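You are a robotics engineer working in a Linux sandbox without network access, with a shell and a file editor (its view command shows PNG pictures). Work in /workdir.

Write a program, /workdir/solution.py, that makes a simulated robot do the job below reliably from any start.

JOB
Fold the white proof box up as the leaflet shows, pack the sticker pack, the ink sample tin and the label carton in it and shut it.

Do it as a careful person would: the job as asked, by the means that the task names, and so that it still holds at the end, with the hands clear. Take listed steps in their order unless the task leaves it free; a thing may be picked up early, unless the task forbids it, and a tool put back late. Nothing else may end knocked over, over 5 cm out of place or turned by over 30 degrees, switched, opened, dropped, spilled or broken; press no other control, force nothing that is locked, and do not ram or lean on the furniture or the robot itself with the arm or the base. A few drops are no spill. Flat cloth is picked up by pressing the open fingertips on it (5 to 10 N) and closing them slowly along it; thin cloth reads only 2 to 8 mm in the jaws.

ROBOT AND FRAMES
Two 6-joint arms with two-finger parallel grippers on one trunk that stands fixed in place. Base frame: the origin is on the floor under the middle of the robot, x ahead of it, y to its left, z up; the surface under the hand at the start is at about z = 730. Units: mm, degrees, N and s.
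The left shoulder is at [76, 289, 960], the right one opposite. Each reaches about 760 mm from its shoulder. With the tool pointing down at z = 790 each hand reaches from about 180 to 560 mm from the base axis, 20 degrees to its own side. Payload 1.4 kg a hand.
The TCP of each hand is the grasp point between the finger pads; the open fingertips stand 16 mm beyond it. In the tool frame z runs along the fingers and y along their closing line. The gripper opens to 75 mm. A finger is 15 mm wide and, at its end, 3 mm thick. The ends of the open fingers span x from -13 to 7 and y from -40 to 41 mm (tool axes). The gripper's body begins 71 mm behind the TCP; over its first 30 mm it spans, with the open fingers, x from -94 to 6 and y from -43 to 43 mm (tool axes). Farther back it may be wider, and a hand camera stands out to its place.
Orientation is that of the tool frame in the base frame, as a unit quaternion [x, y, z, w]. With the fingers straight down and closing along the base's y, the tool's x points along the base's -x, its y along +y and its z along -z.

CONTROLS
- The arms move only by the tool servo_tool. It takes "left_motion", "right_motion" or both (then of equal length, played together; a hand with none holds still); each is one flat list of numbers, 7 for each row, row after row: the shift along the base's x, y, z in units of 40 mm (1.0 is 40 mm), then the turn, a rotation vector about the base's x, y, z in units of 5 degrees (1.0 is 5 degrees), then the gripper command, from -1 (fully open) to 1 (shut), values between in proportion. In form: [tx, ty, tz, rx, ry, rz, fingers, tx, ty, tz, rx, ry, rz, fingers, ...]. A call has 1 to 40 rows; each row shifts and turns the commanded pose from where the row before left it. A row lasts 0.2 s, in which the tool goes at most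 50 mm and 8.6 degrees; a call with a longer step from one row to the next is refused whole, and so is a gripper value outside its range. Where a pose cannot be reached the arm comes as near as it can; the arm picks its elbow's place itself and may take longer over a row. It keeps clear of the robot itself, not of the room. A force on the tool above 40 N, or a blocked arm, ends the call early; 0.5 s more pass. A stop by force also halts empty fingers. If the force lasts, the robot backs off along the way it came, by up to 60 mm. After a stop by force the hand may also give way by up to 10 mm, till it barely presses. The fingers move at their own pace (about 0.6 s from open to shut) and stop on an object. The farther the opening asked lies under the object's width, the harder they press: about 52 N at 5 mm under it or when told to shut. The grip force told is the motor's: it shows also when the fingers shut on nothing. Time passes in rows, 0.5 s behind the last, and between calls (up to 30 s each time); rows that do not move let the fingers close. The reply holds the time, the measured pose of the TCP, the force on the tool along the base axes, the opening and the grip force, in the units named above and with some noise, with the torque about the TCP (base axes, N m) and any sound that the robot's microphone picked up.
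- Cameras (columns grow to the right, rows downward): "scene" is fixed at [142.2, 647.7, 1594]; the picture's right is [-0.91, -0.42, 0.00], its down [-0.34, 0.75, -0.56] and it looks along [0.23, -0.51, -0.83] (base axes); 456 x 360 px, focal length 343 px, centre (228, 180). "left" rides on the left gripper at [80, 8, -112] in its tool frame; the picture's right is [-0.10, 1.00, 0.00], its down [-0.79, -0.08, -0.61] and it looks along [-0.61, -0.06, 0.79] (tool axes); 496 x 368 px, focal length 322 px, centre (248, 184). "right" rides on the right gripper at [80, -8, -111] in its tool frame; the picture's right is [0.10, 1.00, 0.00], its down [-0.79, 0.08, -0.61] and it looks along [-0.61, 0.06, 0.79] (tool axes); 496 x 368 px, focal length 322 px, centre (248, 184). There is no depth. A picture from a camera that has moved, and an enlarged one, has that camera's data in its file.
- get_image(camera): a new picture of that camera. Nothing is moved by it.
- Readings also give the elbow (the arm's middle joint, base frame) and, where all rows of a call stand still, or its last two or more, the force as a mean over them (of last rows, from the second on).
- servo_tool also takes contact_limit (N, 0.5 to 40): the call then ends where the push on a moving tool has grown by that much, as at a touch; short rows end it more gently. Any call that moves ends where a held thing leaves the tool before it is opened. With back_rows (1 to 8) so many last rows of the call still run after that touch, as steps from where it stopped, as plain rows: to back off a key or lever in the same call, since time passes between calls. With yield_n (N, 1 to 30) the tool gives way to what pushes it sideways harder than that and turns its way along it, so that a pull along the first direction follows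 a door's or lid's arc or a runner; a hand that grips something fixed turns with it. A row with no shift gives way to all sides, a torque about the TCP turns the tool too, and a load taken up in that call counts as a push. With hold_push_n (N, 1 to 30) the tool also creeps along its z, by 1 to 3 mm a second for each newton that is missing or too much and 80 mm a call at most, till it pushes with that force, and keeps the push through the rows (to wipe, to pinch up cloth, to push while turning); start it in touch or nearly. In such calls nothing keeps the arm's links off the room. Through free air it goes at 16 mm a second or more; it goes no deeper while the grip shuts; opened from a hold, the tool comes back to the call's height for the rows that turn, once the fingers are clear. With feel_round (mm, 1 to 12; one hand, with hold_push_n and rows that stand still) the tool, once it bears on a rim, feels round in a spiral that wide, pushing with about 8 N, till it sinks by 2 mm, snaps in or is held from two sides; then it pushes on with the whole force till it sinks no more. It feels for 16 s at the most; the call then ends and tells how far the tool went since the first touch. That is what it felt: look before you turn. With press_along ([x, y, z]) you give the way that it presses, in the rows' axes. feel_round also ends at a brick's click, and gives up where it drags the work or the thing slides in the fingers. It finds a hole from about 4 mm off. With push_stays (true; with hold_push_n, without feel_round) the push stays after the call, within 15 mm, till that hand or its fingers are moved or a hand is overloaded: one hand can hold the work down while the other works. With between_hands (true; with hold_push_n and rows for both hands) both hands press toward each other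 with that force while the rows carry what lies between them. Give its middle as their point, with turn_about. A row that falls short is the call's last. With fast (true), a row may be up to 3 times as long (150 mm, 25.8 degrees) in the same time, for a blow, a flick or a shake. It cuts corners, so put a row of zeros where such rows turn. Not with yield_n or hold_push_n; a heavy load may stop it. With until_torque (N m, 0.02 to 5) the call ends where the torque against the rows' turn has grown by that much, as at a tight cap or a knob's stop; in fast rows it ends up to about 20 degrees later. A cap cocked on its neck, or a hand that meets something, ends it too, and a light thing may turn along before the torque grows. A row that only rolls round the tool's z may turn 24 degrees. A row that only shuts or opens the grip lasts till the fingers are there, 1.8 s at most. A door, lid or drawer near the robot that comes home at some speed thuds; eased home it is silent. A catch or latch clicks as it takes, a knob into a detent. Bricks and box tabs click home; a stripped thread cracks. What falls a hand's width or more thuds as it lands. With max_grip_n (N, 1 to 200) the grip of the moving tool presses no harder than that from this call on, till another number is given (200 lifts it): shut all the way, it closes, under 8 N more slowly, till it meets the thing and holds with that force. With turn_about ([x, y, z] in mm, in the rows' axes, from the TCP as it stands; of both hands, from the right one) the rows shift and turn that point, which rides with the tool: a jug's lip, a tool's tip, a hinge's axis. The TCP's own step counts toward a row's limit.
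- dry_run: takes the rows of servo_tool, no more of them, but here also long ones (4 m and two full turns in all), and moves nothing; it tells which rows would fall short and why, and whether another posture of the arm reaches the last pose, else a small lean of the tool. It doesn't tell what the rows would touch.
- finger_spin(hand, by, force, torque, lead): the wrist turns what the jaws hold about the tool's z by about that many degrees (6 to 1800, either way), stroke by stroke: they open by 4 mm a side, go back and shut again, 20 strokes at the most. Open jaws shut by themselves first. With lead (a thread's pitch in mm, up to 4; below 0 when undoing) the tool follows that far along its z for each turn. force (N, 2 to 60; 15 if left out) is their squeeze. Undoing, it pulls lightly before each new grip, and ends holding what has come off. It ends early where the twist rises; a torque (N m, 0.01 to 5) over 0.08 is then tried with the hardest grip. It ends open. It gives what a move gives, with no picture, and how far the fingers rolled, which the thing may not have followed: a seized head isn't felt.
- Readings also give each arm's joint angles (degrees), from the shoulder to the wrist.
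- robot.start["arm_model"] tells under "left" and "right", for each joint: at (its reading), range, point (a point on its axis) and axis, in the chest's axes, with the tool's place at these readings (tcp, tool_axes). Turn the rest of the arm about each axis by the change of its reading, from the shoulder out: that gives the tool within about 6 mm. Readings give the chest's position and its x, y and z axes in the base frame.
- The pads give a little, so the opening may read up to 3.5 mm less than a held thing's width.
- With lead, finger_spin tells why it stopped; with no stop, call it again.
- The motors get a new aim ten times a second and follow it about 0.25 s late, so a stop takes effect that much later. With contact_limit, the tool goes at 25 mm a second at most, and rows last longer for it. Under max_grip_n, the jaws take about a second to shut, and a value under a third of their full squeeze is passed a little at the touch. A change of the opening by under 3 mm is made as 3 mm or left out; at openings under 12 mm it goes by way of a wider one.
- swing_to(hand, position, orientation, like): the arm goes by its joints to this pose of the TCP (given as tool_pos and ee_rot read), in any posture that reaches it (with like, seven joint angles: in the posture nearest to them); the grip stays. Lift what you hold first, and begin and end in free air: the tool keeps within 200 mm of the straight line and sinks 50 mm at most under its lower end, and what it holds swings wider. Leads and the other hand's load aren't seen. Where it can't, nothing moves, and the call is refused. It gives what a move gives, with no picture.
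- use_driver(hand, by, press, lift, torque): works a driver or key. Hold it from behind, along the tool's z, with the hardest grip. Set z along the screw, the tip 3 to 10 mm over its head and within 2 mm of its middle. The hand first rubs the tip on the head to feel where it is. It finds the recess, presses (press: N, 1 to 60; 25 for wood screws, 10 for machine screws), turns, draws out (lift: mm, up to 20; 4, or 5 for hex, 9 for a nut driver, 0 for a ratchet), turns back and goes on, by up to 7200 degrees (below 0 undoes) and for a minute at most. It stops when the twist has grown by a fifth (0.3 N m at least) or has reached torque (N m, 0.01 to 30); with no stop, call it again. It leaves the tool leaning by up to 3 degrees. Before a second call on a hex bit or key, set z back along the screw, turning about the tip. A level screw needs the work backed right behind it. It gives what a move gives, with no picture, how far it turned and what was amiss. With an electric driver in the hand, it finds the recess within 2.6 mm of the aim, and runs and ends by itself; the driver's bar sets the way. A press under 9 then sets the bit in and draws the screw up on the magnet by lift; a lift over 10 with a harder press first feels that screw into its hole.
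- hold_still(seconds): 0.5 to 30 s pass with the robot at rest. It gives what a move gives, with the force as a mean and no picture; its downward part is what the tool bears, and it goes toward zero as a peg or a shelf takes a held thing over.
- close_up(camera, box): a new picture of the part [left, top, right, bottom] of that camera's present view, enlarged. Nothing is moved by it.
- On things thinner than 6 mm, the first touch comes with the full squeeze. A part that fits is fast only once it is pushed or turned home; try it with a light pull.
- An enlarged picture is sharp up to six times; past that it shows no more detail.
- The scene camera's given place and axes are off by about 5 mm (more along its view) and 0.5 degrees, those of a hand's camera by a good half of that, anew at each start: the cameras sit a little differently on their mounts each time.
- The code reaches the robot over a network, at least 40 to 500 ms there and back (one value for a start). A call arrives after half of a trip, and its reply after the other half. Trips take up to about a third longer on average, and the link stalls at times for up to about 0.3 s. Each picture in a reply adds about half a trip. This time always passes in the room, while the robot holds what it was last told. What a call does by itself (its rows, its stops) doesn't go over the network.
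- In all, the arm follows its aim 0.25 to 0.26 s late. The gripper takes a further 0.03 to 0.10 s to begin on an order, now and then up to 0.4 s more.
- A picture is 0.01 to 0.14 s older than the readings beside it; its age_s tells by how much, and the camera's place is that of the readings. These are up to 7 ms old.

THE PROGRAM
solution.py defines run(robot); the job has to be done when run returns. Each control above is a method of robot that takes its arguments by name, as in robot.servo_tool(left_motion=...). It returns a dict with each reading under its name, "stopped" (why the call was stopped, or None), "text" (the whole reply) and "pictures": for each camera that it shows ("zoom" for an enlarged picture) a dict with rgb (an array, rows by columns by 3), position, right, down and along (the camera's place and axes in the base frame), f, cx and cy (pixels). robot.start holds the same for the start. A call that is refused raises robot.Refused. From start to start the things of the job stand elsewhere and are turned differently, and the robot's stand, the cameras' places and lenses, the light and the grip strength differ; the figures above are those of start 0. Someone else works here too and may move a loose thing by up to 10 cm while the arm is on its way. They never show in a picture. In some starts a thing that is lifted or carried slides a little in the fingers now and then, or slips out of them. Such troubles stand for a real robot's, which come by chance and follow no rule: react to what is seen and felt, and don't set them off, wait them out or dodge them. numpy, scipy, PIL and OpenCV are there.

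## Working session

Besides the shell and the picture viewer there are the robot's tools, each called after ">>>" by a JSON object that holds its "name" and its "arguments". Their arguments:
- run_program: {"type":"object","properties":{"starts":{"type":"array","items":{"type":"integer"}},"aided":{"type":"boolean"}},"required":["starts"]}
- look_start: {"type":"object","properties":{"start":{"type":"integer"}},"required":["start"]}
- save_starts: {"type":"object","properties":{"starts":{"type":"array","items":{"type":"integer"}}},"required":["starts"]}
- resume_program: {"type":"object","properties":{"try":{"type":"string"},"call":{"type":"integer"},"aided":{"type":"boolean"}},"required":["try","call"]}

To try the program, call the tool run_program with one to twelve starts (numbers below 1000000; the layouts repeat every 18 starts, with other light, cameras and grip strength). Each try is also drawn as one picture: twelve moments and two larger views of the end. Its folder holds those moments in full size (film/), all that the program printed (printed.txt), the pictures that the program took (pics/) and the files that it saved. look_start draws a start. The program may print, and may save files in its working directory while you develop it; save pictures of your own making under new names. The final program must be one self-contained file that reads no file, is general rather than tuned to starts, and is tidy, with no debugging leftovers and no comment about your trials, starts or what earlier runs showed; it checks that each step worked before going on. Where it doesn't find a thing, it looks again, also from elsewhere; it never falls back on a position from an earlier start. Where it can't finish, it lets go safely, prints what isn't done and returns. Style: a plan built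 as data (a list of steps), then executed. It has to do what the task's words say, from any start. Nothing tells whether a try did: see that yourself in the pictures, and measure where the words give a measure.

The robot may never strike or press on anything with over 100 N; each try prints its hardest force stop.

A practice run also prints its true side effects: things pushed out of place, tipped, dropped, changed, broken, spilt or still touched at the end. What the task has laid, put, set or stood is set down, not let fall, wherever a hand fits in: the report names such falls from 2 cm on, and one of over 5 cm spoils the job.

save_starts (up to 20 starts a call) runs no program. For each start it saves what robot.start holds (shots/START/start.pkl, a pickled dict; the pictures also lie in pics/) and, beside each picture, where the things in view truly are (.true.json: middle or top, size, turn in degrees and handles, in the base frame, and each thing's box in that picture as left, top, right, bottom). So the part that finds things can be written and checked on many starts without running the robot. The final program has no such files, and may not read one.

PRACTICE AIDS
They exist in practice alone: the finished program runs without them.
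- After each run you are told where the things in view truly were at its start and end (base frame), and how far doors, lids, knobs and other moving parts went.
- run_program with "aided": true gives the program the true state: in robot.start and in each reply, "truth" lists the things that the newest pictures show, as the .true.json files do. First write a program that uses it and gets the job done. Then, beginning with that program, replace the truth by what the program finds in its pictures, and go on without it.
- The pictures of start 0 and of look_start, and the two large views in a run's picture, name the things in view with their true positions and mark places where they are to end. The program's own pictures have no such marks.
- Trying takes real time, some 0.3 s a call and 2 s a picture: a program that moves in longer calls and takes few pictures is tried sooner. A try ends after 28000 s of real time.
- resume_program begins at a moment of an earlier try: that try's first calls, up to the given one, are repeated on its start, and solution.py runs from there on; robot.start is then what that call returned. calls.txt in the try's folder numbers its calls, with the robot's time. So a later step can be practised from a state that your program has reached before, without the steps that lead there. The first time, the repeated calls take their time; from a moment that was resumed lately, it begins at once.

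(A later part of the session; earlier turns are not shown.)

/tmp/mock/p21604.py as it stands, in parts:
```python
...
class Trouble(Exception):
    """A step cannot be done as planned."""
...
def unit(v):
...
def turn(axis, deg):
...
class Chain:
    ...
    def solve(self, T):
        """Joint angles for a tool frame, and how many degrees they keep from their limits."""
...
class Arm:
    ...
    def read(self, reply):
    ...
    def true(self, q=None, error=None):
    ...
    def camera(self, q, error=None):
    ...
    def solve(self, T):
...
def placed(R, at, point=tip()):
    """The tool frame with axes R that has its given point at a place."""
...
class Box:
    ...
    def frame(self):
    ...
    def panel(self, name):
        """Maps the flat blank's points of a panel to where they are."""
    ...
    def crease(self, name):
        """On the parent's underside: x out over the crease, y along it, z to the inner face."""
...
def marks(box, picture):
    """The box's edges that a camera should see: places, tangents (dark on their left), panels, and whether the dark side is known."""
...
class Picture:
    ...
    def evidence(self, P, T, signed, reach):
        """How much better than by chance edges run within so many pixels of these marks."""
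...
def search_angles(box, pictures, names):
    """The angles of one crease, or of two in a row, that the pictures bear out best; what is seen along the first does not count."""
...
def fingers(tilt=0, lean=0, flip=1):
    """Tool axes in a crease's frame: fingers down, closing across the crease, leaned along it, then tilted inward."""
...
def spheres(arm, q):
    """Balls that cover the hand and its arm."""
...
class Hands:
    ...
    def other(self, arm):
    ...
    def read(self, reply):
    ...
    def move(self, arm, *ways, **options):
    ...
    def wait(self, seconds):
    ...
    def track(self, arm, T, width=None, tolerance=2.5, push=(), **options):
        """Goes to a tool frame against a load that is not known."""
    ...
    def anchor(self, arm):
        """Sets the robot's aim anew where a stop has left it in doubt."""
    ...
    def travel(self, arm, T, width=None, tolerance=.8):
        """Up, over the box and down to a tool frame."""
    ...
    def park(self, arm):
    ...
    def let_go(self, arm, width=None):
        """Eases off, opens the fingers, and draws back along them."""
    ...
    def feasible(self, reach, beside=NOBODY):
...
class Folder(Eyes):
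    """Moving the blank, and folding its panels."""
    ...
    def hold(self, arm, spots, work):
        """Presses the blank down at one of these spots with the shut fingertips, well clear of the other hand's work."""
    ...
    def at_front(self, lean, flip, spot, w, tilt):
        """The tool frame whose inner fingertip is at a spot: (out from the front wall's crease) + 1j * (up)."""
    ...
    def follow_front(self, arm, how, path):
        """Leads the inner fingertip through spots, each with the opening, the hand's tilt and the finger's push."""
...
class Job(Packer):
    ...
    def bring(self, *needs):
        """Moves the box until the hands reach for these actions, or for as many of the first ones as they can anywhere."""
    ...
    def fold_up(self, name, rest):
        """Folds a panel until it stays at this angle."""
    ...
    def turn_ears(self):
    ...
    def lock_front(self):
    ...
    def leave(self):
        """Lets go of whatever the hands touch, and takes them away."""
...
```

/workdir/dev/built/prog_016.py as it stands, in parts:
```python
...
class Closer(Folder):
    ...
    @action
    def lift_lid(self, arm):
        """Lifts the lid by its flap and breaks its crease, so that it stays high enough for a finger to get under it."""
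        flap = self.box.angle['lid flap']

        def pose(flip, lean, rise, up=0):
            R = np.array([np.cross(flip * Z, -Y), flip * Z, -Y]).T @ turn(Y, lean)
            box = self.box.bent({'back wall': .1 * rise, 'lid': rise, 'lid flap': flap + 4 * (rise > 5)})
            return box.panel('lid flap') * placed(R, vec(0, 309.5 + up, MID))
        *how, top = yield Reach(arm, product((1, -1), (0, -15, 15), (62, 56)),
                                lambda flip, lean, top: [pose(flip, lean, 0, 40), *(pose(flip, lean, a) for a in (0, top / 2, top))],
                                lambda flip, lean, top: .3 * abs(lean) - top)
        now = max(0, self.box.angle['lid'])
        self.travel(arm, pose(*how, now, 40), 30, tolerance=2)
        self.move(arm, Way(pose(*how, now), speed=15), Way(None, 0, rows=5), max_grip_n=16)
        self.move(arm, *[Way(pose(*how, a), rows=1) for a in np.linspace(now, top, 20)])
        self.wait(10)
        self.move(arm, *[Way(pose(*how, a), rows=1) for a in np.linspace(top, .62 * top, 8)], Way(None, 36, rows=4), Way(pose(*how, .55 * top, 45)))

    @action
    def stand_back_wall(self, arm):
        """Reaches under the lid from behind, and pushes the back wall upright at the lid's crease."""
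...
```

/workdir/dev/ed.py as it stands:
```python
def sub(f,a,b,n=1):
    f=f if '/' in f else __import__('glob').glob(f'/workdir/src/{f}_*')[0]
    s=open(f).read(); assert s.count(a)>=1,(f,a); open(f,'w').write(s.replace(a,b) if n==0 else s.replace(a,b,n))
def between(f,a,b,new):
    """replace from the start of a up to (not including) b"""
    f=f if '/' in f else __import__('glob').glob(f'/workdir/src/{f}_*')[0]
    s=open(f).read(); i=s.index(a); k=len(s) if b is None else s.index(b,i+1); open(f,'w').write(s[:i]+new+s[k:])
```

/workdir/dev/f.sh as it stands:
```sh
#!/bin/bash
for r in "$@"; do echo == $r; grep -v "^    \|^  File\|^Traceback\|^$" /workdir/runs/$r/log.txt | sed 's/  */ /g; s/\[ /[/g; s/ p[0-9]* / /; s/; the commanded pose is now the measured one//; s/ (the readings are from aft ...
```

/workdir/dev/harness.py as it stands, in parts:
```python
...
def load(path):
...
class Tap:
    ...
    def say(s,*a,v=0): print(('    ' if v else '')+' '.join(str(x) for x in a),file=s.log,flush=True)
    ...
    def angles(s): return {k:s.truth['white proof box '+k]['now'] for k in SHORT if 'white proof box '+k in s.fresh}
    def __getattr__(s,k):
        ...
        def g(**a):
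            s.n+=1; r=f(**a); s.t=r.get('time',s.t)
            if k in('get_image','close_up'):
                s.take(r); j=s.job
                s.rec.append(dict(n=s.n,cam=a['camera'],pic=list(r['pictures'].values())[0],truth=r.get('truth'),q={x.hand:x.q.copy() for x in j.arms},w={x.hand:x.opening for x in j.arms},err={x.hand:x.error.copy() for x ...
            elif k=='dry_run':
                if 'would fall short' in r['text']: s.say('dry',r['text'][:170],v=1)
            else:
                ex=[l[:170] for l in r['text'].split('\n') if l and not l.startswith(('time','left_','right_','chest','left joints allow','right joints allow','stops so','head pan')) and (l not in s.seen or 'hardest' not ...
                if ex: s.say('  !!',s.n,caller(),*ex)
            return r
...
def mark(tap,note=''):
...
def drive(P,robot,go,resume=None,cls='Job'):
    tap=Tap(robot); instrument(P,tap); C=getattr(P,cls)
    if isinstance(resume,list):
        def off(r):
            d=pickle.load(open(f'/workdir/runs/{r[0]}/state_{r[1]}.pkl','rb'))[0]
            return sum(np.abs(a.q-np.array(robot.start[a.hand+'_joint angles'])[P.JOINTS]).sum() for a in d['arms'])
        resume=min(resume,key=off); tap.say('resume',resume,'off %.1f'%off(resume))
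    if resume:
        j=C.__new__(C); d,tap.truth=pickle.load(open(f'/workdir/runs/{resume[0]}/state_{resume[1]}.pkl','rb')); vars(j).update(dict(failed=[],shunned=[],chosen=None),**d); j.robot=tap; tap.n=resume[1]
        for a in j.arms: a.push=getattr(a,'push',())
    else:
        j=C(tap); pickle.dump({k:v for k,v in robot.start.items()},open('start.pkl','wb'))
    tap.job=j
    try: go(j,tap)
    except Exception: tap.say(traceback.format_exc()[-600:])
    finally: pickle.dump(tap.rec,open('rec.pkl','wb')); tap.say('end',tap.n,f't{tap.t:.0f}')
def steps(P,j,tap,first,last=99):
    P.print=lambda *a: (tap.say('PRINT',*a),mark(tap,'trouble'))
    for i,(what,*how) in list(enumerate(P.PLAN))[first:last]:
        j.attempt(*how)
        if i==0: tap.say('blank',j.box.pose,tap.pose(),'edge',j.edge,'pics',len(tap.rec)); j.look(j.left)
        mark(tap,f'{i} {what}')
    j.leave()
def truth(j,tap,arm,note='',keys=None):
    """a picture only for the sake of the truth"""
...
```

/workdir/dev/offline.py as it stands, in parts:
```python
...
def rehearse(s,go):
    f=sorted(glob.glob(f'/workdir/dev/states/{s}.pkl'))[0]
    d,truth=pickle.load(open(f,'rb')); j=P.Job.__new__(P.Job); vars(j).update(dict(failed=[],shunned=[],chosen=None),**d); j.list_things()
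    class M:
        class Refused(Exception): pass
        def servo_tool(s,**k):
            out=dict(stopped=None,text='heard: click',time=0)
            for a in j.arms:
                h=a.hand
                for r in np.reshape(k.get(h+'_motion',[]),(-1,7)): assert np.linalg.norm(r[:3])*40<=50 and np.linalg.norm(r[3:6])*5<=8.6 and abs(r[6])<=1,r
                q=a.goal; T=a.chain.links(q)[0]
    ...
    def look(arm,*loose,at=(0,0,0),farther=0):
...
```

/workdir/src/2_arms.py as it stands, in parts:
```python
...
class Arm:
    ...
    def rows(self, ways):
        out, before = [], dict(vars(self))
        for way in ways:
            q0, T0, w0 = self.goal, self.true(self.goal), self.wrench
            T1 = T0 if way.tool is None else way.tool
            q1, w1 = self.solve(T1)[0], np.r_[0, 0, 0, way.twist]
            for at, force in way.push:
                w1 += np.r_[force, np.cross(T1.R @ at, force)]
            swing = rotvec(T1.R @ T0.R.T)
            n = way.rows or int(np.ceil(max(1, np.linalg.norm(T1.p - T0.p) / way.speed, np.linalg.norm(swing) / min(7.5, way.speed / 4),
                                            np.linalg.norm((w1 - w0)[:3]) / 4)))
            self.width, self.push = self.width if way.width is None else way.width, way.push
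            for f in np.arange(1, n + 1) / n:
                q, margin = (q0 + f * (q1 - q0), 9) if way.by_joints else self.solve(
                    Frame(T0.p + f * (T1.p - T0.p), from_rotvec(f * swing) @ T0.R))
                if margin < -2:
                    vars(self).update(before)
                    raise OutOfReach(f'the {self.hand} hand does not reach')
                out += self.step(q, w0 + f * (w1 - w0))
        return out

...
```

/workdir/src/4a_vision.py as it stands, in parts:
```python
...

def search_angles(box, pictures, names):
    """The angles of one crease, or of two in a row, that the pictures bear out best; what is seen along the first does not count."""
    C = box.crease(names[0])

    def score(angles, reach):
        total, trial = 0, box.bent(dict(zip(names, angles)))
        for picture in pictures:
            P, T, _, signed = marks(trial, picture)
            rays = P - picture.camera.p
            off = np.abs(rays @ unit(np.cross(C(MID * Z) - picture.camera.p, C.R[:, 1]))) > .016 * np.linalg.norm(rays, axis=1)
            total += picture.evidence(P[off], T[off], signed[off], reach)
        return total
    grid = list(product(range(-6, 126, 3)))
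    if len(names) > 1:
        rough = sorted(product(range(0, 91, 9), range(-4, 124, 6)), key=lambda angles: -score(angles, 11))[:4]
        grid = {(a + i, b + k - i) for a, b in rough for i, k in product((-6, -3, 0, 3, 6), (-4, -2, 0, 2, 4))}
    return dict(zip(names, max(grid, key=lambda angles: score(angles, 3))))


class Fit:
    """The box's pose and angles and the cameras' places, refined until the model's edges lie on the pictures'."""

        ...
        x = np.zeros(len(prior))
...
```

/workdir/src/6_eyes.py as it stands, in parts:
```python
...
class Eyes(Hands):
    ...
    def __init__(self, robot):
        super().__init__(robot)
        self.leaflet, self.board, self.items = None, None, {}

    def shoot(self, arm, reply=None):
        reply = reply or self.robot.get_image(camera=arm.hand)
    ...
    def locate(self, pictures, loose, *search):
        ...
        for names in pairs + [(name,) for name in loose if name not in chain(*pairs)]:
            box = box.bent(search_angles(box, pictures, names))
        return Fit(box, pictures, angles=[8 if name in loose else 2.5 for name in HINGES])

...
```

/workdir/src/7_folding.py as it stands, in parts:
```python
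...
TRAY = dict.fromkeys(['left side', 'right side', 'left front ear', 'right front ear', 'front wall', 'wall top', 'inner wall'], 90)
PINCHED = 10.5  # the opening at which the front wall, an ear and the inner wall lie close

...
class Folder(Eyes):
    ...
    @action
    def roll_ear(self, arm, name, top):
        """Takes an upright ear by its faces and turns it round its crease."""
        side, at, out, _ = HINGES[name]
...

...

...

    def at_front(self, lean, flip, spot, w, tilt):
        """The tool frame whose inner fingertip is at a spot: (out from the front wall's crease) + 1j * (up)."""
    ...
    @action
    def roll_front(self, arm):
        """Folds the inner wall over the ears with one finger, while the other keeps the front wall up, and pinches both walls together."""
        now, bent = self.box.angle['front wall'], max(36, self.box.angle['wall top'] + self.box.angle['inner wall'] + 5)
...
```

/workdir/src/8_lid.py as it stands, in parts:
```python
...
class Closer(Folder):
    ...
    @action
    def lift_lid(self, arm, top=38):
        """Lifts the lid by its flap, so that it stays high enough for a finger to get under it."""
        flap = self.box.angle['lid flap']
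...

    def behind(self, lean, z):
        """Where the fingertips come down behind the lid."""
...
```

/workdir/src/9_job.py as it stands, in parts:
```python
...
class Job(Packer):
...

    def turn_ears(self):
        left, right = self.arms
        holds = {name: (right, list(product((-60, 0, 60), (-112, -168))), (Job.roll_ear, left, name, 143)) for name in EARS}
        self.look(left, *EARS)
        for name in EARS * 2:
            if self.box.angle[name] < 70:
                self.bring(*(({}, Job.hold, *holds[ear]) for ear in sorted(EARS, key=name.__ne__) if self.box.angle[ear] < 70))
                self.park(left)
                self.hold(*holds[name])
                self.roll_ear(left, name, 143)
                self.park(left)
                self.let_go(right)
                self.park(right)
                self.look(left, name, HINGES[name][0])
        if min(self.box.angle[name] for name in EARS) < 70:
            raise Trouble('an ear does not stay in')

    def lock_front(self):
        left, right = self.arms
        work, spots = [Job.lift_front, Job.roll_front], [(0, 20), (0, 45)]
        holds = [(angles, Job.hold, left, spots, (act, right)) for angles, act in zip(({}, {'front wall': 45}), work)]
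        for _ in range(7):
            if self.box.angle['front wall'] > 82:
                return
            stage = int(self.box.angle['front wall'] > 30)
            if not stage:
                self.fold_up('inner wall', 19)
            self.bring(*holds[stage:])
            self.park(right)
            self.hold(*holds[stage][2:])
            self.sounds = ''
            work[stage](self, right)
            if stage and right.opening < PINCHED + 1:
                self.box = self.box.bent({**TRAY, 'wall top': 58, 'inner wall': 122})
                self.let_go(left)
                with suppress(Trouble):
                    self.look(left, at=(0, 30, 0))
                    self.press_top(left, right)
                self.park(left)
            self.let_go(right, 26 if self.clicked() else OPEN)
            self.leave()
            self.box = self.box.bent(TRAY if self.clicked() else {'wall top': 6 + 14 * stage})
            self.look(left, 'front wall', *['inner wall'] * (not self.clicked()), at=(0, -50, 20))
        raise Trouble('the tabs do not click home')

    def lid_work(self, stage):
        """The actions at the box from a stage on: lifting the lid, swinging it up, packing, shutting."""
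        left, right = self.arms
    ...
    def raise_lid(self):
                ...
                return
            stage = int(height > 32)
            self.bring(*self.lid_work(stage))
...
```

```bash
cd /workdir; cp -r src dev/old/src_102; cat > /tmp/e.py <<'E'
import sys; sys.path.insert(0,'dev')
from ed import *
# --- vision: bounds per crease, wall top coupled, ties go to the known angle
between('4a','def search_angles','class Fit','''def search_angles(box, pictures, names, bounds):
    """The angles of one crease, or of two in a row, that the pictures bear out best; what is seen along the first does not count."""
    C = box.crease(names[0])

    def folds(angles):
        return {**dict(zip(names, angles)), **({'wall top': .6 * max(0, angles[1] - 20)} if names[1:] == ('inner wall',) else {})}

    def score(angles, reach):
        total, trial = -.01 * abs(angles[0] - box.angle[names[0]]), box.bent(folds(angles))
        for picture in pictures:
            P, T, _, signed = marks(trial, picture)
            rays = P - picture.camera.p
            off = np.abs(rays @ unit(np.cross(C(MID * Z) - picture.camera.p, C.R[:, 1]))) > .016 * np.linalg.norm(rays, axis=1)
            total += picture.evidence(P[off], T[off], signed[off], reach)
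        return total
    grid = list(product(range(*bounds, 3)))
    if len(names) > 1:
        rough = sorted(product(range(0, 91, 9), range(-4, 124, 6)), key=lambda angles: -score(angles, 11))[:4]
        grid = {(a + i, b + k - i) for a, b in rough for i, k in product((-6, -3, 0, 3, 6), (-4, -2, 0, 2, 4))}
    return folds(max(grid, key=lambda angles: score(angles, 3)))


''')
sub('6',"        self.leaflet, self.board, self.items = None, None, {}\n","        self.leaflet, self.board, self.items = None, None, {}\n        self.bounds = {}    # between which angles a crease can lie, where that is known\n")
sub('6',"box.bent(search_angles(box, pictures, names))","box.bent(search_angles(box, pictures, names, self.bounds.get(names[0], (-6, 126))))")
sub('6',"        return Fit(box, pictures, angles=[8 if name in loose else 2.5 for name in HINGES])","        return Fit(box, pictures, angles=[8 if name in loose else 2.5 for name in HINGES])")
sub('2',"if margin < -2:","if margin < -10:")
# --- ears
between('7','    @action\n    def roll_ear','    def at_front','''    @action
    def roll_ear(self, arm, name):
        """Takes an upright ear by its faces and turns it round its crease."""
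        side, at, out, _ = HINGES[name]
        outward, start, top = np.sign(at[0]), self.box.angle[name], 158 if 'back' in name else 152

        def pose(flip, lean, wall, angle, up=0):
            R = np.array([np.cross(flip * Z, -outward * X), flip * Z, -outward * X]).T @ turn(Y, lean)
            return self.box.bent({side: wall, name: angle}).panel(name) * placed(R, vec(outward * (117 + up), at[1] + 40 * out[1], MID))

        def poses(*how):
            return [pose(*how, start, 50), *(pose(*how, a) for a in np.linspace(start, top, 5)), pose(*how, 86, 50)]
        how = yield Reach(arm, product((1, -1), (0, -10, 10, -20, 20), (84, 88)), poses, lambda flip, lean, wall: .2 * abs(lean) + .3 * (wall - 84))
        self.travel(arm, pose(*how, start, 36), 40, tolerance=2)
        self.move(arm, Way(pose(*how, start), speed=15))
        self.move(arm, Way(None, 0, rows=4), max_grip_n=24)
        self.bounds[name] = (-33, 120)
        self.move(arm, *[Way(pose(*how, a), rows=1) for a in np.linspace(start, top, 23)[1:]])
        self.wait(15)
        self.move(arm, *[Way(pose(*how, a), rows=1) for a in np.linspace(top, 86, 11)[1:]], Way(None, 24, rows=3), Way(pose(*how, 86, 50)))

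''')
between('9','    def turn_ears','    def lock_front','''    def turn_ears(self):
        left, right = self.arms
        holds = {name: (right, list(product((-60, 0, 60), (-112, -168))), (Job.roll_ear, left, name)) for name in EARS}
        self.bounds = {**dict.fromkeys(SIDES, (51, 102)), **dict.fromkeys(EARS, (-33, 15)), **self.bounds}
        self.look(left, *EARS, farther=80)
        for name in EARS * 3:
            if self.box.angle[name] < TURNED[name]:
                self.bring(*(({}, Job.hold, *holds[ear]) for ear in sorted(EARS, key=name.__ne__) if self.box.angle[ear] < TURNED[ear]))
                self.park(left)
                self.hold(*holds[name])
                self.roll_ear(left, name)
                self.park(left)
                self.let_go(right)
                self.park(right)
                self.look(left, name, HINGES[name][0], at=(*np.multiply(HINGES[name][1], (.65, 1)), 25))
        if min(self.box.angle[name] for name in EARS) < 76:
            raise Trouble('an ear does not stay in')

''')
sub('9',"SLIPS = ","TURNED = {name: 85 if 'back' in name else 78 for name in EARS}     # short of this an ear catches the wall that rises against it\nSLIPS = ")
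# --- front
between('7','    @action\n    def roll_front',None,'''    def front_spot(self, arm):
        """Where the fingertips are: out from the front wall's crease, and up."""
        return self.box.crease('front wall').inv()(arm.true()(tip()))[[0, 2]]

    @action
    def roll_front(self, arm):
        """Folds the inner wall over the ears with one finger, while the other keeps the front wall up, and pinches both walls together."""
        now, bent = self.box.angle['front wall'], max(36, self.box.angle['wall top'] + self.box.angle['inner wall'] + 5)
        path = []
        for wall, bend in [*((wall, bent) for wall in np.linspace(now, 90, 4)), *((90, bend) for bend in np.arange(164, bent + 6, -16)[::-1])]:
            spot = MID * 1j + 50.1 * cis(wall) + 6.7 * cis(wall + bend / 4) + (min(40, 34 + bend / 15) - 1j) * cis(wall + bend)
            span = MID * 1j + (min(30, spot.imag) - 6j) * cis(wall) - spot
            path.append((spot, 60 if wall < 89 else min(60, abs(span)), max(-36, np.angle(span, True)), (2 + min(3, bend / 25)) * cis(wall + bend + 90)))
        above, pinch = (path[0][0] + 32 * cis(now + bent - 90), *path[0][1:3]), (-9 + 14j, 10, 0)

        def leaves_room(how):
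            q, margin = arm.solve(self.at_front(*how, *pinch))
            return margin > 0 and self.feasible(Folder.press_top.reach(self, self.other(arm), arm), spheres(arm, q) + (0, 0, 0, 4))
        how = yield Reach(arm, filter(leaves_room, product((20, 30), (1, -1))),
                          lambda *how: [self.at_front(*how, *p[:3]) for p in (above, *path[:-1:2], path[-1], pinch)], lambda lean, flip: .1 * lean)
        self.travel(arm, self.at_front(*how, *above), above[1], tolerance=1.5)
        self.follow_front(arm, how, path)
        T = self.at_front(*how, *pinch)
        self.move(arm, Way(T, 0, rows=8), max_grip_n=20)
        for _ in range(6):
            self.move(arm, Way(T, 0, rows=6), max_grip_n=45)
            if self.front_spot(arm)[1] < 21 or arm.opening < 6:
                break
            self.move(arm, Way(T, push=[(tip(), -12 * Z)]), Way(T, 26, [(tip(), -12 * Z)], rows=5), Way(T, 0, [(tip(), -12 * Z)], rows=5), max_grip_n=45)
        self.move(arm, Way(arm.true(), 0, rows=3), max_grip_n=20)

    @action
    def press_top(self, arm, other):
        """Presses on the front wall's top while the other hand eases and tightens its pinch, so that the inner wall's tabs go down into their slots."""
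        def pose(along, yaw, lean, tilt, z, out=-5):
            return self.box.crease('front wall') * placed(turn(Y, -tilt) @ turn(X, lean) @ turn(Z, yaw) @ fingers(), vec(out, along, z))
        how = yield Reach(arm, product((68, 78), (60, 90, 120, 240, 270, 300), (-30, -20, -10, 0), (0, 10, 20, 30)),
                          lambda *how: [pose(*how, 80), pose(*how, 52)],
                          lambda along, yaw, lean, tilt: .1 * (along + abs(yaw % 180 - 90) + abs(tilt - 10)), press=30)
        pinch, out = other.true(), -5
        for _ in range(4):
            self.travel(arm, pose(*how, 75, out), 0, tolerance=2)
            self.track(arm, pose(*how, 62, out), tolerance=1)
            arm.extra[:] = 0
            for force, w, grip in ((4, 0, 20), (12, 0, 10), (22, 0, 10), (26, 12, 20), (26, 0, 20), (6, 0, 45), (26, 0, 10), (30, 13, 20), (30, 0, 20), (6, 0, 45)):
                self.move(arm, Way(pose(*how, 54, out), push=[(tip(), -force * Z)], speed=4))
                aside, height = self.front_spot(arm)
                if height < 46 - force / 3 or self.clicked():
                    break
                self.move(other, Way(pinch, w, rows=8), max_grip_n=grip)
            if self.clicked():
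                self.wait(3)
            self.let_go(arm)
            if self.clicked():
                return
            self.move(other, Way(pinch, 0, rows=8), max_grip_n=20)
            out += 4 * np.sign(out - aside)

    def clicked(self):
        return self.sounds.count('click') >= 2
''')
between('9','    def lock_front','    def lid_work','''    def lock_front(self):
        left, right = self.arms
        lift, roll = ((Job.hold, left, [(0, 20), (0, 45)], (act, right)) for act in (Job.lift_front, Job.roll_front))
        for _ in range(7):
            if self.box.angle['front wall'] > 82:
                return
            if self.box.angle['front wall'] < 30:
                self.fold_up('inner wall', 19)
                self.bring(({}, *lift), ({'front wall': 54}, *roll))
            else:
                self.bring(({}, *roll))
            _, *hold, (act, _) = lift if self.box.angle['front wall'] < 30 else roll
            self.park(right)
            self.hold(*hold, (act, right))
            self.sounds = ''
            act(self, right)
            if act is Job.roll_front and 6 < right.opening < PINCHED + 1 and not self.clicked():
                self.box = self.box.bent({**TRAY, 'wall top': 58, 'inner wall': 122})
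                self.let_go(left)
                with suppress(Trouble):
                    self.look(left, at=(0, 30, 0))
                    self.press_top(left, right)
                self.park(left)
            self.let_go(right, 26 if self.clicked() else OPEN)
            self.leave()
            self.box = self.box.bent(TRAY if self.clicked() else {})
            self.look(left, 'front wall', *['inner wall', *SIDES] * (not self.clicked()), at=(0, -60, 20), farther=50)
        raise Trouble('the tabs do not click home')

''')
# --- lid
between('8','    @action\n    def lift_lid','    def behind','''    @action
    def lift_lid(self, arm):
        """Lifts the lid by its flap, pulling it straight so that the back wall's crease gives, till it stays high enough for a finger to get under it."""
        wall, lid, flap = (self.box.angle[name] for name in ('back wall', 'lid', 'lid flap'))

        def folded(top, part):
            return self.box.bent({'back wall': wall + part * (top - wall), 'lid': lid + part * max(0, 8 - lid), 'lid flap': flap + 4 * (part > .1)})

        def pose(flip, lean, top, part, up=0):
            R = np.array([np.cross(flip * Z, -Y), flip * Z, -Y]).T @ turn(Y, lean)
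            return folded(top, part).panel('lid flap') * placed(R, vec(0, 309.5 + up, MID))
        how = yield Reach(arm, product((1, -1), (0, -15, 15), (38, 46)), lambda *how: [pose(*how, 0, 40), *(pose(*how, part) for part in (0, .5, 1))],
                          lambda flip, lean, top: .3 * abs(lean) - top)
        self.travel(arm, pose(*how, 0, 40), 30, tolerance=2)
        self.move(arm, Way(pose(*how, 0), speed=15), Way(None, 0, rows=5), max_grip_n=20)
        self.move(arm, *[Way(pose(*how, part), push=[(tip(), 6 * min(1, 3 * part) * folded(how[2], part).panel('lid').R[:, 1])], rows=1) for part in np.linspace(0, 1, 16)])
        self.wait(8)
        self.move(arm, *[Way(pose(*how, part), rows=1) for part in np.linspace(1, .5, 6)], Way(None, 36, rows=4), Way(pose(*how, .45, 45)))

''')
sub('9',"stage = int(height > 32)","stage = int(height > 32 and self.box.angle['back wall'] > 7)")
E
python3 /tmp/e.py; python3 - <<'E'
import re
s=open('/workdir/dev/harness.py').read()
s=s.replace("vars(j).update(dict(failed=[],shunned=[],chosen=None),**d); j.robot=tap; tap.n=resume[1]","vars(j).update(dict(failed=[],shunned=[],chosen=None,bounds={}),**d); j.robot=tap; tap.n=resume[1]")
s=s.replace("        for a in j.arms: a.push=getattr(a,'push',())\n","""        for a in j.arms: a.push=getattr(a,'push',())
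        if len(resume)>2:
            r=pickle.load(open(f'/workdir/runs/{resume[0]}/rec.pkl','rb'))[resume[2]]; j.box=P.Box(*r['after']); tap.n=r['n']; tap.job=j
            for a in j.arms: a.read(robot.start); a.width=a.opening
            for a in j.arms: j.anchor(a)
""")
s=s.replace("    P.print=lambda *a: (tap.say('PRINT',*a),mark(tap,'trouble'))\n","""    def troubled(*a):
        tap.say('PRINT',*a); mark(tap,'trouble'); tap.troubles=vars(tap).get('troubles',0)+1
        if tap.troubles>most: raise RuntimeError('enough')
    P.print=troubled
""").replace("def steps(P,j,tap,first,last=99):","def steps(P,j,tap,first,last=99,most=2):")
open('/workdir/dev/harness.py','w').write(s)
s=open('/workdir/dev/off.py').read()
s=s.replace("dict(failed=[],shunned=[],chosen=None)","dict(failed=[],shunned=[],chosen=None,bounds={})"); open('/workdir/dev/off.py','w').write(s)
E
cat dev/offline.py | head -60; ls dev/states
```

```text
"""offline rehearsal from a surveyed state: perfect arms, modelled folds"""
import sys,os; sys.path.insert(0,'/workdir/dev')
import glob,pickle,runpy,numpy as np,time
os.makedirs('/tmp/mock',exist_ok=True); os.chdir('/tmp/mock')
import harness
code='\n\n'.join(open(f).read() for f in sorted(glob.glob('/workdir/src/[0-9]*.py'))); path=f'/tmp/mock/p{os.getpid()}.py'; open(path,'w').write(code)
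P=harness.load(path)
def rehearse(s,go):
    f=sorted(glob.glob(f'/workdir/dev/states/{s}.pkl'))[0]
    d,truth=pickle.load(open(f,'rb')); j=P.Job.__new__(P.Job); vars(j).update(dict(failed=[],shunned=[],chosen=None),**d); j.list_things()
    class M:
        class Refused(Exception): pass
        def servo_tool(s,**k):
            out=dict(stopped=None,text='heard: click',time=0)
            for a in j.arms:
                h=a.hand
                for r in np.reshape(k.get(h+'_motion',[]),(-1,7)): assert np.linalg.norm(r[:3])*40<=50 and np.linalg.norm(r[3:6])*5<=8.6 and abs(r[6])<=1,r
                q=a.goal; T=a.chain.links(q)[0]
                out.update({h+'_tool_pos':T.p,h+'_ee_rot':P.Rot.from_matrix(T.R).as_quat(),h+'_joint angles':np.insert(q,2,0),h+'_contact_force':[0,0,0],h+'_gripper_width':max(a.width,j.held),h+'_wrist_torque':[0,0,0],h+'_gripper_force':0})
            return out
        def swing_to(s,**k): return s.servo_tool()
        def dry_run(s,**k): return dict(text='',stopped=None)
        def hold_still(s,seconds): return s.servo_tool()
    j.robot=M(); j.held=0; j.shoot=lambda arm:None; out=[]; st=dict(op='',o=None)
    def choose(reach):
        name=reach.poses.__qualname__.split('.')[1]; reach=reach._replace(options=list(reach.options))
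        try: o=P.Hands.choose(j,reach)
        except P.Trouble: out.append(f'WHY {name} '+harness.why(P,j,reach)); raise
        if name!='peer':
            st.update(op=name,o=o); e=next(j.rated(reach._replace(options=[o]),P.occupied(j.other(reach.arm))))[1]
            if name not in('slide','carry','hold'): out.append(name[:9]+(f'{o[-1]:.0f}' if name in('ratchet','roll') else str(o[:4]).replace(' ','') if name in('transfer','lift_lid','swing_lid') or (name=='hold' and o[1]>-100) else '')+(f'!{e:.0f}' if e<3 else ''))
        return o
    j.choose=choose
    def look(arm,*loose,at=(0,0,0),farther=0):
        [j.peer(arm,j.box.frame()(at),v[0]+farther,*v[1:]) for v in P.VIEWS[:1+bool(loose)]]; op,o=st['op'],st['o']; A={}
        if op in('slide','carry'): out.append(op[0]+'>%s%.0f,%.0f,%.0f'%(arm.hand[0],*j.box.pose))
        elif op=='ratchet':
            n=loose[0]; L=P.HINGES[n][3]; f=L*P.cis(j.box.angle[n])+8; t=np.angle(f,True)+o[-1]; A={n:.59*(t+np.degrees(np.arcsin(8*P.sin(t)/L)))}
        elif op=='roll': A={loose[0]:.59*o[-1]}
        elif op=='lift_front': A={'front wall':47}
        elif op=='lay': A={loose[0]:87}
        elif op=='roll_ear': A={loose[0]:83}
        elif op in('press_top','roll_front'): A={k:90 for k in('front wall','wall top','inner wall','left side','right side','left front ear','right front ear')}
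        j.box=j.box.bent(A); st['op']=''
    j.look=look; j.glance=lambda arm:None
    def sight_lid(arm,angle): j.peer(arm,j.box.frame()((0,-50,70)),400,15,-20); j.box=j.box.bent({'lid':angle})
    j.sight_lid=sight_lid
    def spot(name,picture,most=0): j.held=P.ITEMS[name].width; j.list_things(); return True
    j.spot_item=spot
    t=time.time()
    try: go(j)
    except Exception as e:
        import traceback; out.append(repr(e)+str([f.line[:90] for f in traceback.extract_tb(e.__traceback__)[2:] if f.name not in ("do","move","play","rows","<dictcomp>")][-2:]) if isinstance(e,P.Trouble) else traceback.format_exc()[-700:])
    print(s,'edge%.0f'%j.edge,*out,'%.0fs'%(time.time()-t),flush=True)
if __name__=='__main__':
    def go(j):
        for what,*how in P.PLAN[1:]: j.attempt(*how)
    for s in sys.argv[1:]: rehearse(int(s),go)
0.pkl
1.pkl
10.pkl
11.pkl
12.pkl
13.pkl
14.pkl
15.pkl
16.pkl
2.pkl
3.pkl
4.pkl
5.pkl
6.pkl
7.pkl
8.pkl
9.pkl
```

```bash
cd /workdir; sed -i "s/dict(failed=\[\],shunned=\[\],chosen=None)/dict(failed=[],shunned=[],chosen=None,bounds={})/; s/A={loose\[0\]:83}/A={loose[0]:88}/; s/A={'front wall':47}/A={'front wall':52}/" dev/offline.py; (timeout 550 python3 dev/offline.py 3 9 2 > /tmp/o1.txt 2>&1 &  timeout 550 python3 dev/offline.py 14 16 13 > /tmp/o2.txt 2>&1; wait); cat /tmp/o1.txt /tmp/o2.txt | sed 's/ratchet[0-9]*//g; s/roll1[0-9]*//g; s/lay//g; s/  */ /g'
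```

```text
Once more, since the left hand does not reach
3 edge358 s>l420,280,-33 !2 !1 c>l460,280,-8 roll_ear roll_ear roll_ear roll_ear lift_fron c>l440,220,8 roll_fron c>l520,0,15 !1 WHY [-20. 1.] ik,room,trunk,other [ 0.4 51.8 56.4 192.1] [2 2 0 0] c>l480,0,15 c>l460,0,8 hold_floo lift_lid(-1,-15,46) hold_floo swing_lid(40,) transfer(0,-10,0,0) transfer(330,-20,0,0) transfer(180,-30,0,0) hold_fron lower_lid press_lid 189s
9 edge304 s>l380,280,-15 !2 c>l400,280,-22 roll_ear roll_ear roll_ear!1 roll_ear c>l420,280,-15 lift_fron c>l420,220,-8 roll_fron c>l520,140,30 c>l520,140,38 c>l440,100,8 hold_floo lift_lid(-1,-15,46) hold_floo swing_lid(40,) transfer(0,-30,0,0) transfer(90,-30,8,0) transfer(0,-20,0,0) hold_fron lower_lid press_lid 116s
2 edge139 c>l380,140,-22 c>l400,160,-15 roll_ear roll_ear roll_ear roll_ear lift_fron roll_fron!3 !1 !1 c>l380,160,0 c>l360,120,-8 hold_floo lift_lid(-1,0,46) hold_floo swing_lid(35,) transfer(0,10,0,180) transfer(90,20,0,180) transfer(0,-10,0,0) hold_fron lower_lid press_lid 94s
14 edge308 s>l380,260,-13 c>l420,260,-22 roll_ear roll_ear roll_ear roll_ear lift_fron!2 c>l420,220,-8 roll_fron c>l500,140,22 c>l500,140,30 c>l440,80,8 hold_floo lift_lid(-1,-15,46) hold_floo swing_lid(40,) transfer(180,-20,0,0) transfer(0,-30,0,0) transfer(180,-20,8,0) hold_fron lower_lid press_lid 96s
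16 edge301 s>l380,260,-12 c>l400,260,-22 c>l420,260,-15 roll_ear roll_ear roll_ear roll_ear lift_fron c>l420,220,-8 roll_fron c>l500,160,22 c>l500,160,30 c>l420,100,8 hold_floo lift_lid(-1,0,46) hold_floo swing_lid(40,) transfer(0,-20,0,0) transfer(330,-30,0,0)!2 transfer(0,-40,0,0) hold_fron lower_lid press_lid 108s
13 edge190 s>l320,60,-11 c>l380,80,0 c>l380,120,-8 roll_ear roll_ear roll_ear roll_ear!2 lift_fron roll_fron!2 !1 hold_floo lift_lid(-1,0,46) hold_floo swing_lid(40,)!2 transfer(0,30,0,180) transfer(30,20,0,180) transfer(0,-20,0,0) hold_fron lower_lid press_lid 123s
```

```bash
cd /workdir; cat > dev/x_front.py <<'E'
def run(robot): drive(P,robot,go,('102_start23',529,79))
def go(j,tap):
    move=Job.move
    def tips(j,a):
        C=j.box.crease('front wall').inv(); return ' '.join(str(C(a.true()(tip(s,a.opening)))[[0,2]]) for s in(1,-1))+f' w{a.opening}'
    def move2(j,arm,*p,**k):
        r=move(j,arm,*p,**k); c=sys._getframe(1).f_code.co_name
        if c=='roll_front' or (c=='press_top' and arm is j.right) or (c=='follow_front' and j.box.angle['front wall']>30 and p[0].width<59):
            truth(j,tap,j.right,c[:5]+' '+tips(j,j.right)+(f' L{j.front_spot(j.left)} F{j.left.force[2]:.0f} g{k["max_grip_n"]}' if c=='press_top' else ''),'FW WT IW')
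        return r
    Job.move=move2
    j.lock_front()
E
python3 build.py dev/x_front.py
```

```text
(no output)
```

>>> {"name": "resume_program", "arguments": {"try": "102_start23", "call": 597, "aided": true}}

```text
start 23: the program ran to its end; ended at 1366 s after 134 calls; force stops 0; side effects: none; picture: runs/103_start23/film.png
truly, at the start (base frame, mm): white proof box middle [410.0, 108.0, 731.0], turned -23.0 degrees; sticker pack middle [542.0, -231.0, 749.0], turned 101.0 degrees; white proof box inside top [411.0, 110.0, 733.0], turned -23.0 degrees; ink sample tin middle [454.0, -239.0, 753.0], turned 98.0 degrees; label carton middle [366.0, -262.0, 752.0], turned 94.0 degrees; proofs board middle [450.0, -245.0, 737.0], turned 98.0 degrees; white proof box left side middle [303.0, 154.0, 731.0], turned to 0.0 degrees (shut 90.0, open 0.0); white proof box left front ear middle [259.0, 51.0, 731.0], turned to -0.0 degrees (shut 90.0, open 0.0); white proof box front wall middle [366.0, 6.0, 731.0], turned to -0.0 degrees (shut 90.0, open 0.0); white proof box wall top middle [355.0, -21.0, 731.0], turned to -0.0 degrees (shut 90.0, open 0.0); white proof box left back ear middle [347.0, 256.0, 731.0], turned to 0.0 degrees (shut 90.0, open 0.0); white proof box inner wall middle [344.0, -46.0, 731.0], turned to -0.0 degrees (shut 90.0, open 0.0); white proof box back wall middle [454.0, 211.0, 731.0], turned to -0.0 degrees (shut 90.0, open 0.0); white proof box right side middle [517.0, 62.0, 731.0], turned to 0.0 degrees (shut 90.0, open 0.0); white proof box right front ear middle [473.0, -41.0, 731.0], turned to -0.0 degrees (shut 90.0, open 0.0); white proof box right back ear middle [561.0, 164.0, 731.0], turned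 to 0.0 degrees (shut 90.0, open 0.0)
truly, at the end (base frame, mm): white proof box middle [407.0, 210.0, 732.0], turned -16.0 degrees; sticker pack middle [542.0, -231.0, 749.0], turned 101.0 degrees; white proof box inside top [408.0, 211.0, 733.0], turned -16.0 degrees; ink sample tin middle [454.0, -239.0, 753.0], turned 98.0 degrees; label carton middle [366.0, -262.0, 752.0], turned 94.0 degrees; white proof box wall top middle [384.0, 129.0, 782.0], turned to 84.5 degrees (shut 90.0, open 0.0); white proof box left side middle [319.0, 235.0, 757.0], turned to 89.0 degrees (shut 90.0, open 0.0); white proof box left front ear middle [323.0, 147.0, 757.0], turned to 89.6 degrees (shut 90.0, open 0.0); white proof box inner wall middle [385.0, 133.0, 758.0], turned to 94.6 degrees (shut 90.0, open 0.0); white proof box left back ear middle [370.0, 311.0, 757.0], turned to 81.6 degrees (shut 90.0, open 0.0); white proof box front wall middle [383.0, 126.0, 757.0], turned to 89.5 degrees (shut 90.0, open 0.0); white proof box right side middle [495.0, 184.0, 757.0], turned to 89.0 degrees (shut 90.0, open 0.0); white proof box right back ear middle [493.0, 275.0, 757.0], turned to 82.9 degrees (shut 90.0, open 0.0); white proof box back wall middle [438.0, 317.0, 732.0], turned to 0.0 degrees (shut 90.0, open 0.0); proofs board middle [450.0, -245.0, 737.0], turned 98.0 degrees; white proof box left lid wing middle [367.0, 452.0, 732.0], turned to 1.3 degrees (shut 90.0, open 0.0)
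truly, parts that move: white proof box left side turns from 90 (shut) to 0 (open) degrees: 0 at the start, 0 to 142.6 on the way, 89 at the end; white proof box left front ear turns from 90 (shut) to 0 (open) degrees: -0 at the start, -18.2 to 142.3 on the way, 89.6 at the end; white proof box front wall turns from 90 (shut) to 0 (open) degrees: -0 at the start, -1.9 to 91.9 on the way, 89.5 at the end; white proof box wall top turns from 90 (shut) to 0 (open) degrees: -0 at the start, -0.4 to 85.9 on the way, 84.5 at the end; white proof box left back ear turns from 90 (shut) to 0 (open) degrees: 0 at the start, -18.2 to 142.4 on the way, 81.6 at the end; white proof box inner wall turns from 90 (shut) to 0 (open) degrees: -0 at the start, -0 to 128.6 on the way, 94.6 at the end; white proof box back wall turns from 90 (shut) to 0 (open) degrees: -0 at the start, -1.3 to 0.6 on the way, 0 at the end; white proof box right side turns from 90 (shut) to 0 (open) degrees: 0 at the start, 0 to 147.8 on the way, 89 at the end
```

```bash
cd /workdir; N=60 W=150 dev/f.sh 103_start23 | sed 's/\[0. 0. 0.\]//'
```

```text
== 103_start23
 T 626 follo [13.4 29.7] [-34.5 60.3] w56.9 [-1.5 0.3 -0. ] FW=92 WT=15 IW=71
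 T 631 follo [7.3 31.3] [-40.9 50.9] w52.0 [-1.5 0.3 -0. ] FW=91 WT=12 IW=92
 T 633 follo [6.8 34.3] [-39.4 43.5] w47.1 [-1.5 0.3 -0. ] FW=91 WT=11 IW=102
 T 635 follo [4. 40.6] [-36.2 40.7] w40.2 [-1.5 0.3 -0. ] FW=90 WT=11 IW=108
 T 639 follo [1.5 37.4] [-32. 36.5] w33.5 [-1.5 0.3 -0. ] FW=90 WT=12 IW=115
 !! 642 settle<follow_front stopped in row 1 (right hand): the held thing left the tool
 !! 645 settle<follow_front stopped in row 3 (right hand): the held thing left the tool
 T 649 follo [6.2 39. ] [-17.4 37.6] w23.7 [1.4 -5. -0.6] FW=90 WT=15 IW=123
 !! 651 settle<follow_front stopped in row 1 (right hand): the held thing left the tool
 T 656 roll_ [-1.6 39.8] [-18.9 40.4] w17.3 [3.2 -1.2 -1. ] FW=90 WT=17 IW=128
 T 658 roll_ [-4.7 39.4] [-15.4 39.8] w10.7 [4.3 2.1 -0.9] FW=90 WT=40 IW=126
 T 660 roll_ [-3.5 23.4] [-12.2 23.5] w8.7 [0.4 4.1 1. ] FW=91 WT=56 IW=123
 T 662 roll_ [-4.4 27.5] [-12.8 27.7] w8.5 [0.4 4.1 1. ] FW=91 WT=58 IW=122
 T 664 roll_ [-2.4 21.9] [-10.9 22. ] w8.5 [-1.6 3.1 1. ] FW=91 WT=58 IW=122
 T 666 roll_ [-2.7 26. ] [-11.2 26.2] w8.5 [-1.6 3.1 1. ] FW=90 WT=58 IW=121
 T 668 roll_ [-1.6 20.8] [-10.1 20.9] w8.5 [-3.6 3.1 1. ] FW=91 WT=58 IW=122
 T 670 roll_ [-1.7 24.4] [-10. 24.5] w8.3 [-3.6 3.1 1. ] FW=90 WT=58 IW=121
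 T 672 roll_ [-1.2 20. ] [-9.7 20.1] w8.5 [-6.6 3.1 1. ] FW=91 WT=58 IW=122
 T 674 roll_ [-0.8 23.4] [-9.3 23.5] w8.5 [-6.6 3.1 1. ] FW=90 WT=58 IW=121
 T 676 roll_ [0.5 19. ] [-8.1 19. ] w8.6 [-8.6 3.1 2. ] FW=91 WT=58 IW=121
 T 678 roll_ [0.3 22.4] [-8.2 22.4] w8.5 [-8.6 2.1 1. ] FW=90 WT=59 IW=121
 T 680 roll_ [0.4 18.2] [-8.1 18.2] w8.5 [-9.6 3.1 1. ] FW=91 WT=58 IW=121
 T 682 roll_ [3.1 22.8] [-5.4 22.8] w8.5 [-10.6 0.1 1. ] FW=90 WT=59 IW=121
 roll_front[20,1] p20-20 t1302 [414.1 208.3 -16.9] e[0.3 0.8 -0.3] s0.82
 T 694 press [0.3 21.8] [-7.9 21.8] w8.3 L[-6.1 50.5] F4 g20 [-2.3 -0.8 -0.7] FW=90 WT=59 IW=120
 T 697 press [0.7 21.4] [-7.6 21.4] w8.3 L[-7.8 49.4] F13 g10 [-2.3 -0.8 -0.7] FW=90 WT=59 IW=120
 T 700 press [0.4 22.3] [-7.9 22.3] w8.3 L[-6.6 47.6] F23 g10 [-2.3 -0.8 -0.7] FW=90 WT=59 IW=120
 T 703 press [3.3 22. ] [-9. 22.] w12.3 L[-7.6 46.3] F27 g20 [-2.3 -0.8 -0.7] FW=90 WT=70 IW=108
 T 706 press [1.1 22. ] [-7.7 22. ] w8.8 L[-7.4 46.5] F26 g20 [-2.3 -0.8 0.3] FW=90 WT=70 IW=110
 T 709 press [1.1 22. ] [-7.4 22. ] w8.5 L[-6.1 49.5] F6 g45 [-2.3 -0.8 0.3] FW=90 WT=70 IW=110
 T 712 press [1.1 22. ] [-7.4 22. ] w8.5 L[-7.6 45.9] F27 g10 [-2.3 -0.8 0.3] FW=90 WT=70 IW=110
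 !! 714 press_top<lock_front heard: click, click
 T 715 press [4.2 22.9] [-8.4 22.9] w12.6 L[-7.6 44.4] F25 g20 [-2.3 -0.8 0.3] FW=90 WT=85 IW=96
 press_top[68,270,0,30] p29-30 t1365 [414.6 204.5 -16.8] e[3.8 -2. -0.1] s0.82 WT=89(84) IW=89(95)
end 731 t1365
```

```bash
cd /workdir; cat > /tmp/e.py <<'E'
import sys; sys.path.insert(0,'dev')
from ed import *
sub('7',"""        for _ in range(6):
            self.move(arm, Way(T, 0, rows=6), max_grip_n=45)
            if self.front_spot(arm)[1] < 21 or arm.opening < 6:""","""        for tries_left in (3, 2, 1, 0):     # opening and shutting under a push works the fingers down the walls
            self.move(arm, Way(T, 0, rows=6), max_grip_n=45)
            if self.front_spot(arm)[1] < 26 or arm.opening < 6 or not tries_left:""")
sub('7',"((4, 0, 20), (12, 0, 10), (22, 0, 10), (26, 12, 20), (26, 0, 20), (6, 0, 45), (26, 0, 10), (30, 13, 20), (30, 0, 20), (6, 0, 45))",
 "PRESSES")
sub('7',"PINCHED = 10.5","PRESSES = [(4, 0, 20), (14, 0, 20), (26, 12, 20), (28, 0, 20), (6, 0, 45), (32, 13, 20), (34, 0, 45), (34, 15, 20), (34, 0, 45)]   # push, opening, pinch\nPINCHED = 10.5")
sub('/workdir/dev/harness.py',"            s.n+=1; r=f(**a)","            if s.n>1750: raise RuntimeError('too long')\n            s.n+=1; r=f(**a)")
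E
python3 /tmp/e.py; cat > dev/x_all.py <<'E'
def run(robot): drive(P,robot,go)
def go(j,tap):
    settle,let_go,transfer,spot=Job.settle,Job.let_go,Job.transfer,Job.spot_item
    def where(j):
        B=j.box.frame().inv(); l,r=j.arms
        return f"{B(l.true()(tip(-1,l.opening)))[1:]}{B(l.true()(tip(1,l.opening)))[1:]} R{B(r.true()(tip()))[1:]} lid{j.box.angle['lid']:.0f}"
    def settle2(j,arm,*p,**k):
        settle(j,arm,*p,**k)
        if k.get('gain')==.6: truth(j,tap,j.right,where(j),'BW LID FL')
    def let_go2(j,arm,*p):
        if sys._getframe(1).f_code.co_name in('lock_front','press_top') and arm is j.left and j.box.angle['front wall']>30: truth(j,tap,j.right,f'w{j.right.opening} z{j.front_spot(j.right)[1]:.0f} c{j.sounds.count("click")}','FW WT IW LS')
        let_go(j,arm,*p)
    def spot2(j,name,*p):
        r=spot(j,name,*p); t=tap.truth.get(name) if name in tap.fresh else None
        c=None if t is None else np.array(t.get('middle',t.get('centre')))[:2]+j.gauge[:2]
        tap.say('  spot',tap.n,name[:5],r,j.items[name],'' if c is None else f'e{j.items[name][:2]-c} in{j.box.frame().inv()((*c,0))[:2]}'); return r
    Job.settle,Job.let_go,Job.spot_item=settle2,let_go2,spot2
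    steps(P,j,tap,0)
E
python3 - <<'E'
import pickle
rec=pickle.load(open('/workdir/runs/102_start21/rec.pkl','rb'))
print([t for t in rec[0]['truth'] if 'tin' in t['name']]+[t for t in rec[1]['truth'] if 'tin' in t['name']])
E
python3 build.py dev/x_all.py
```

```text
[{'name': 'ink sample tin', 'centre': [546.0, -270.0, 753.0], 'size': [52.0, 52.0, 28.0], 'yaw': -40.0, 'tilt': 0, 'foot_top_z': [739.0, 767.0]}, {'name': 'ink sample tin', 'centre': [546.0, -270.0, 753.0], 'size': [52.0, 52.0, 28.0], 'yaw': -40.0, 'tilt': 0, 'foot_top_z': [739.0, 767.0]}]
```

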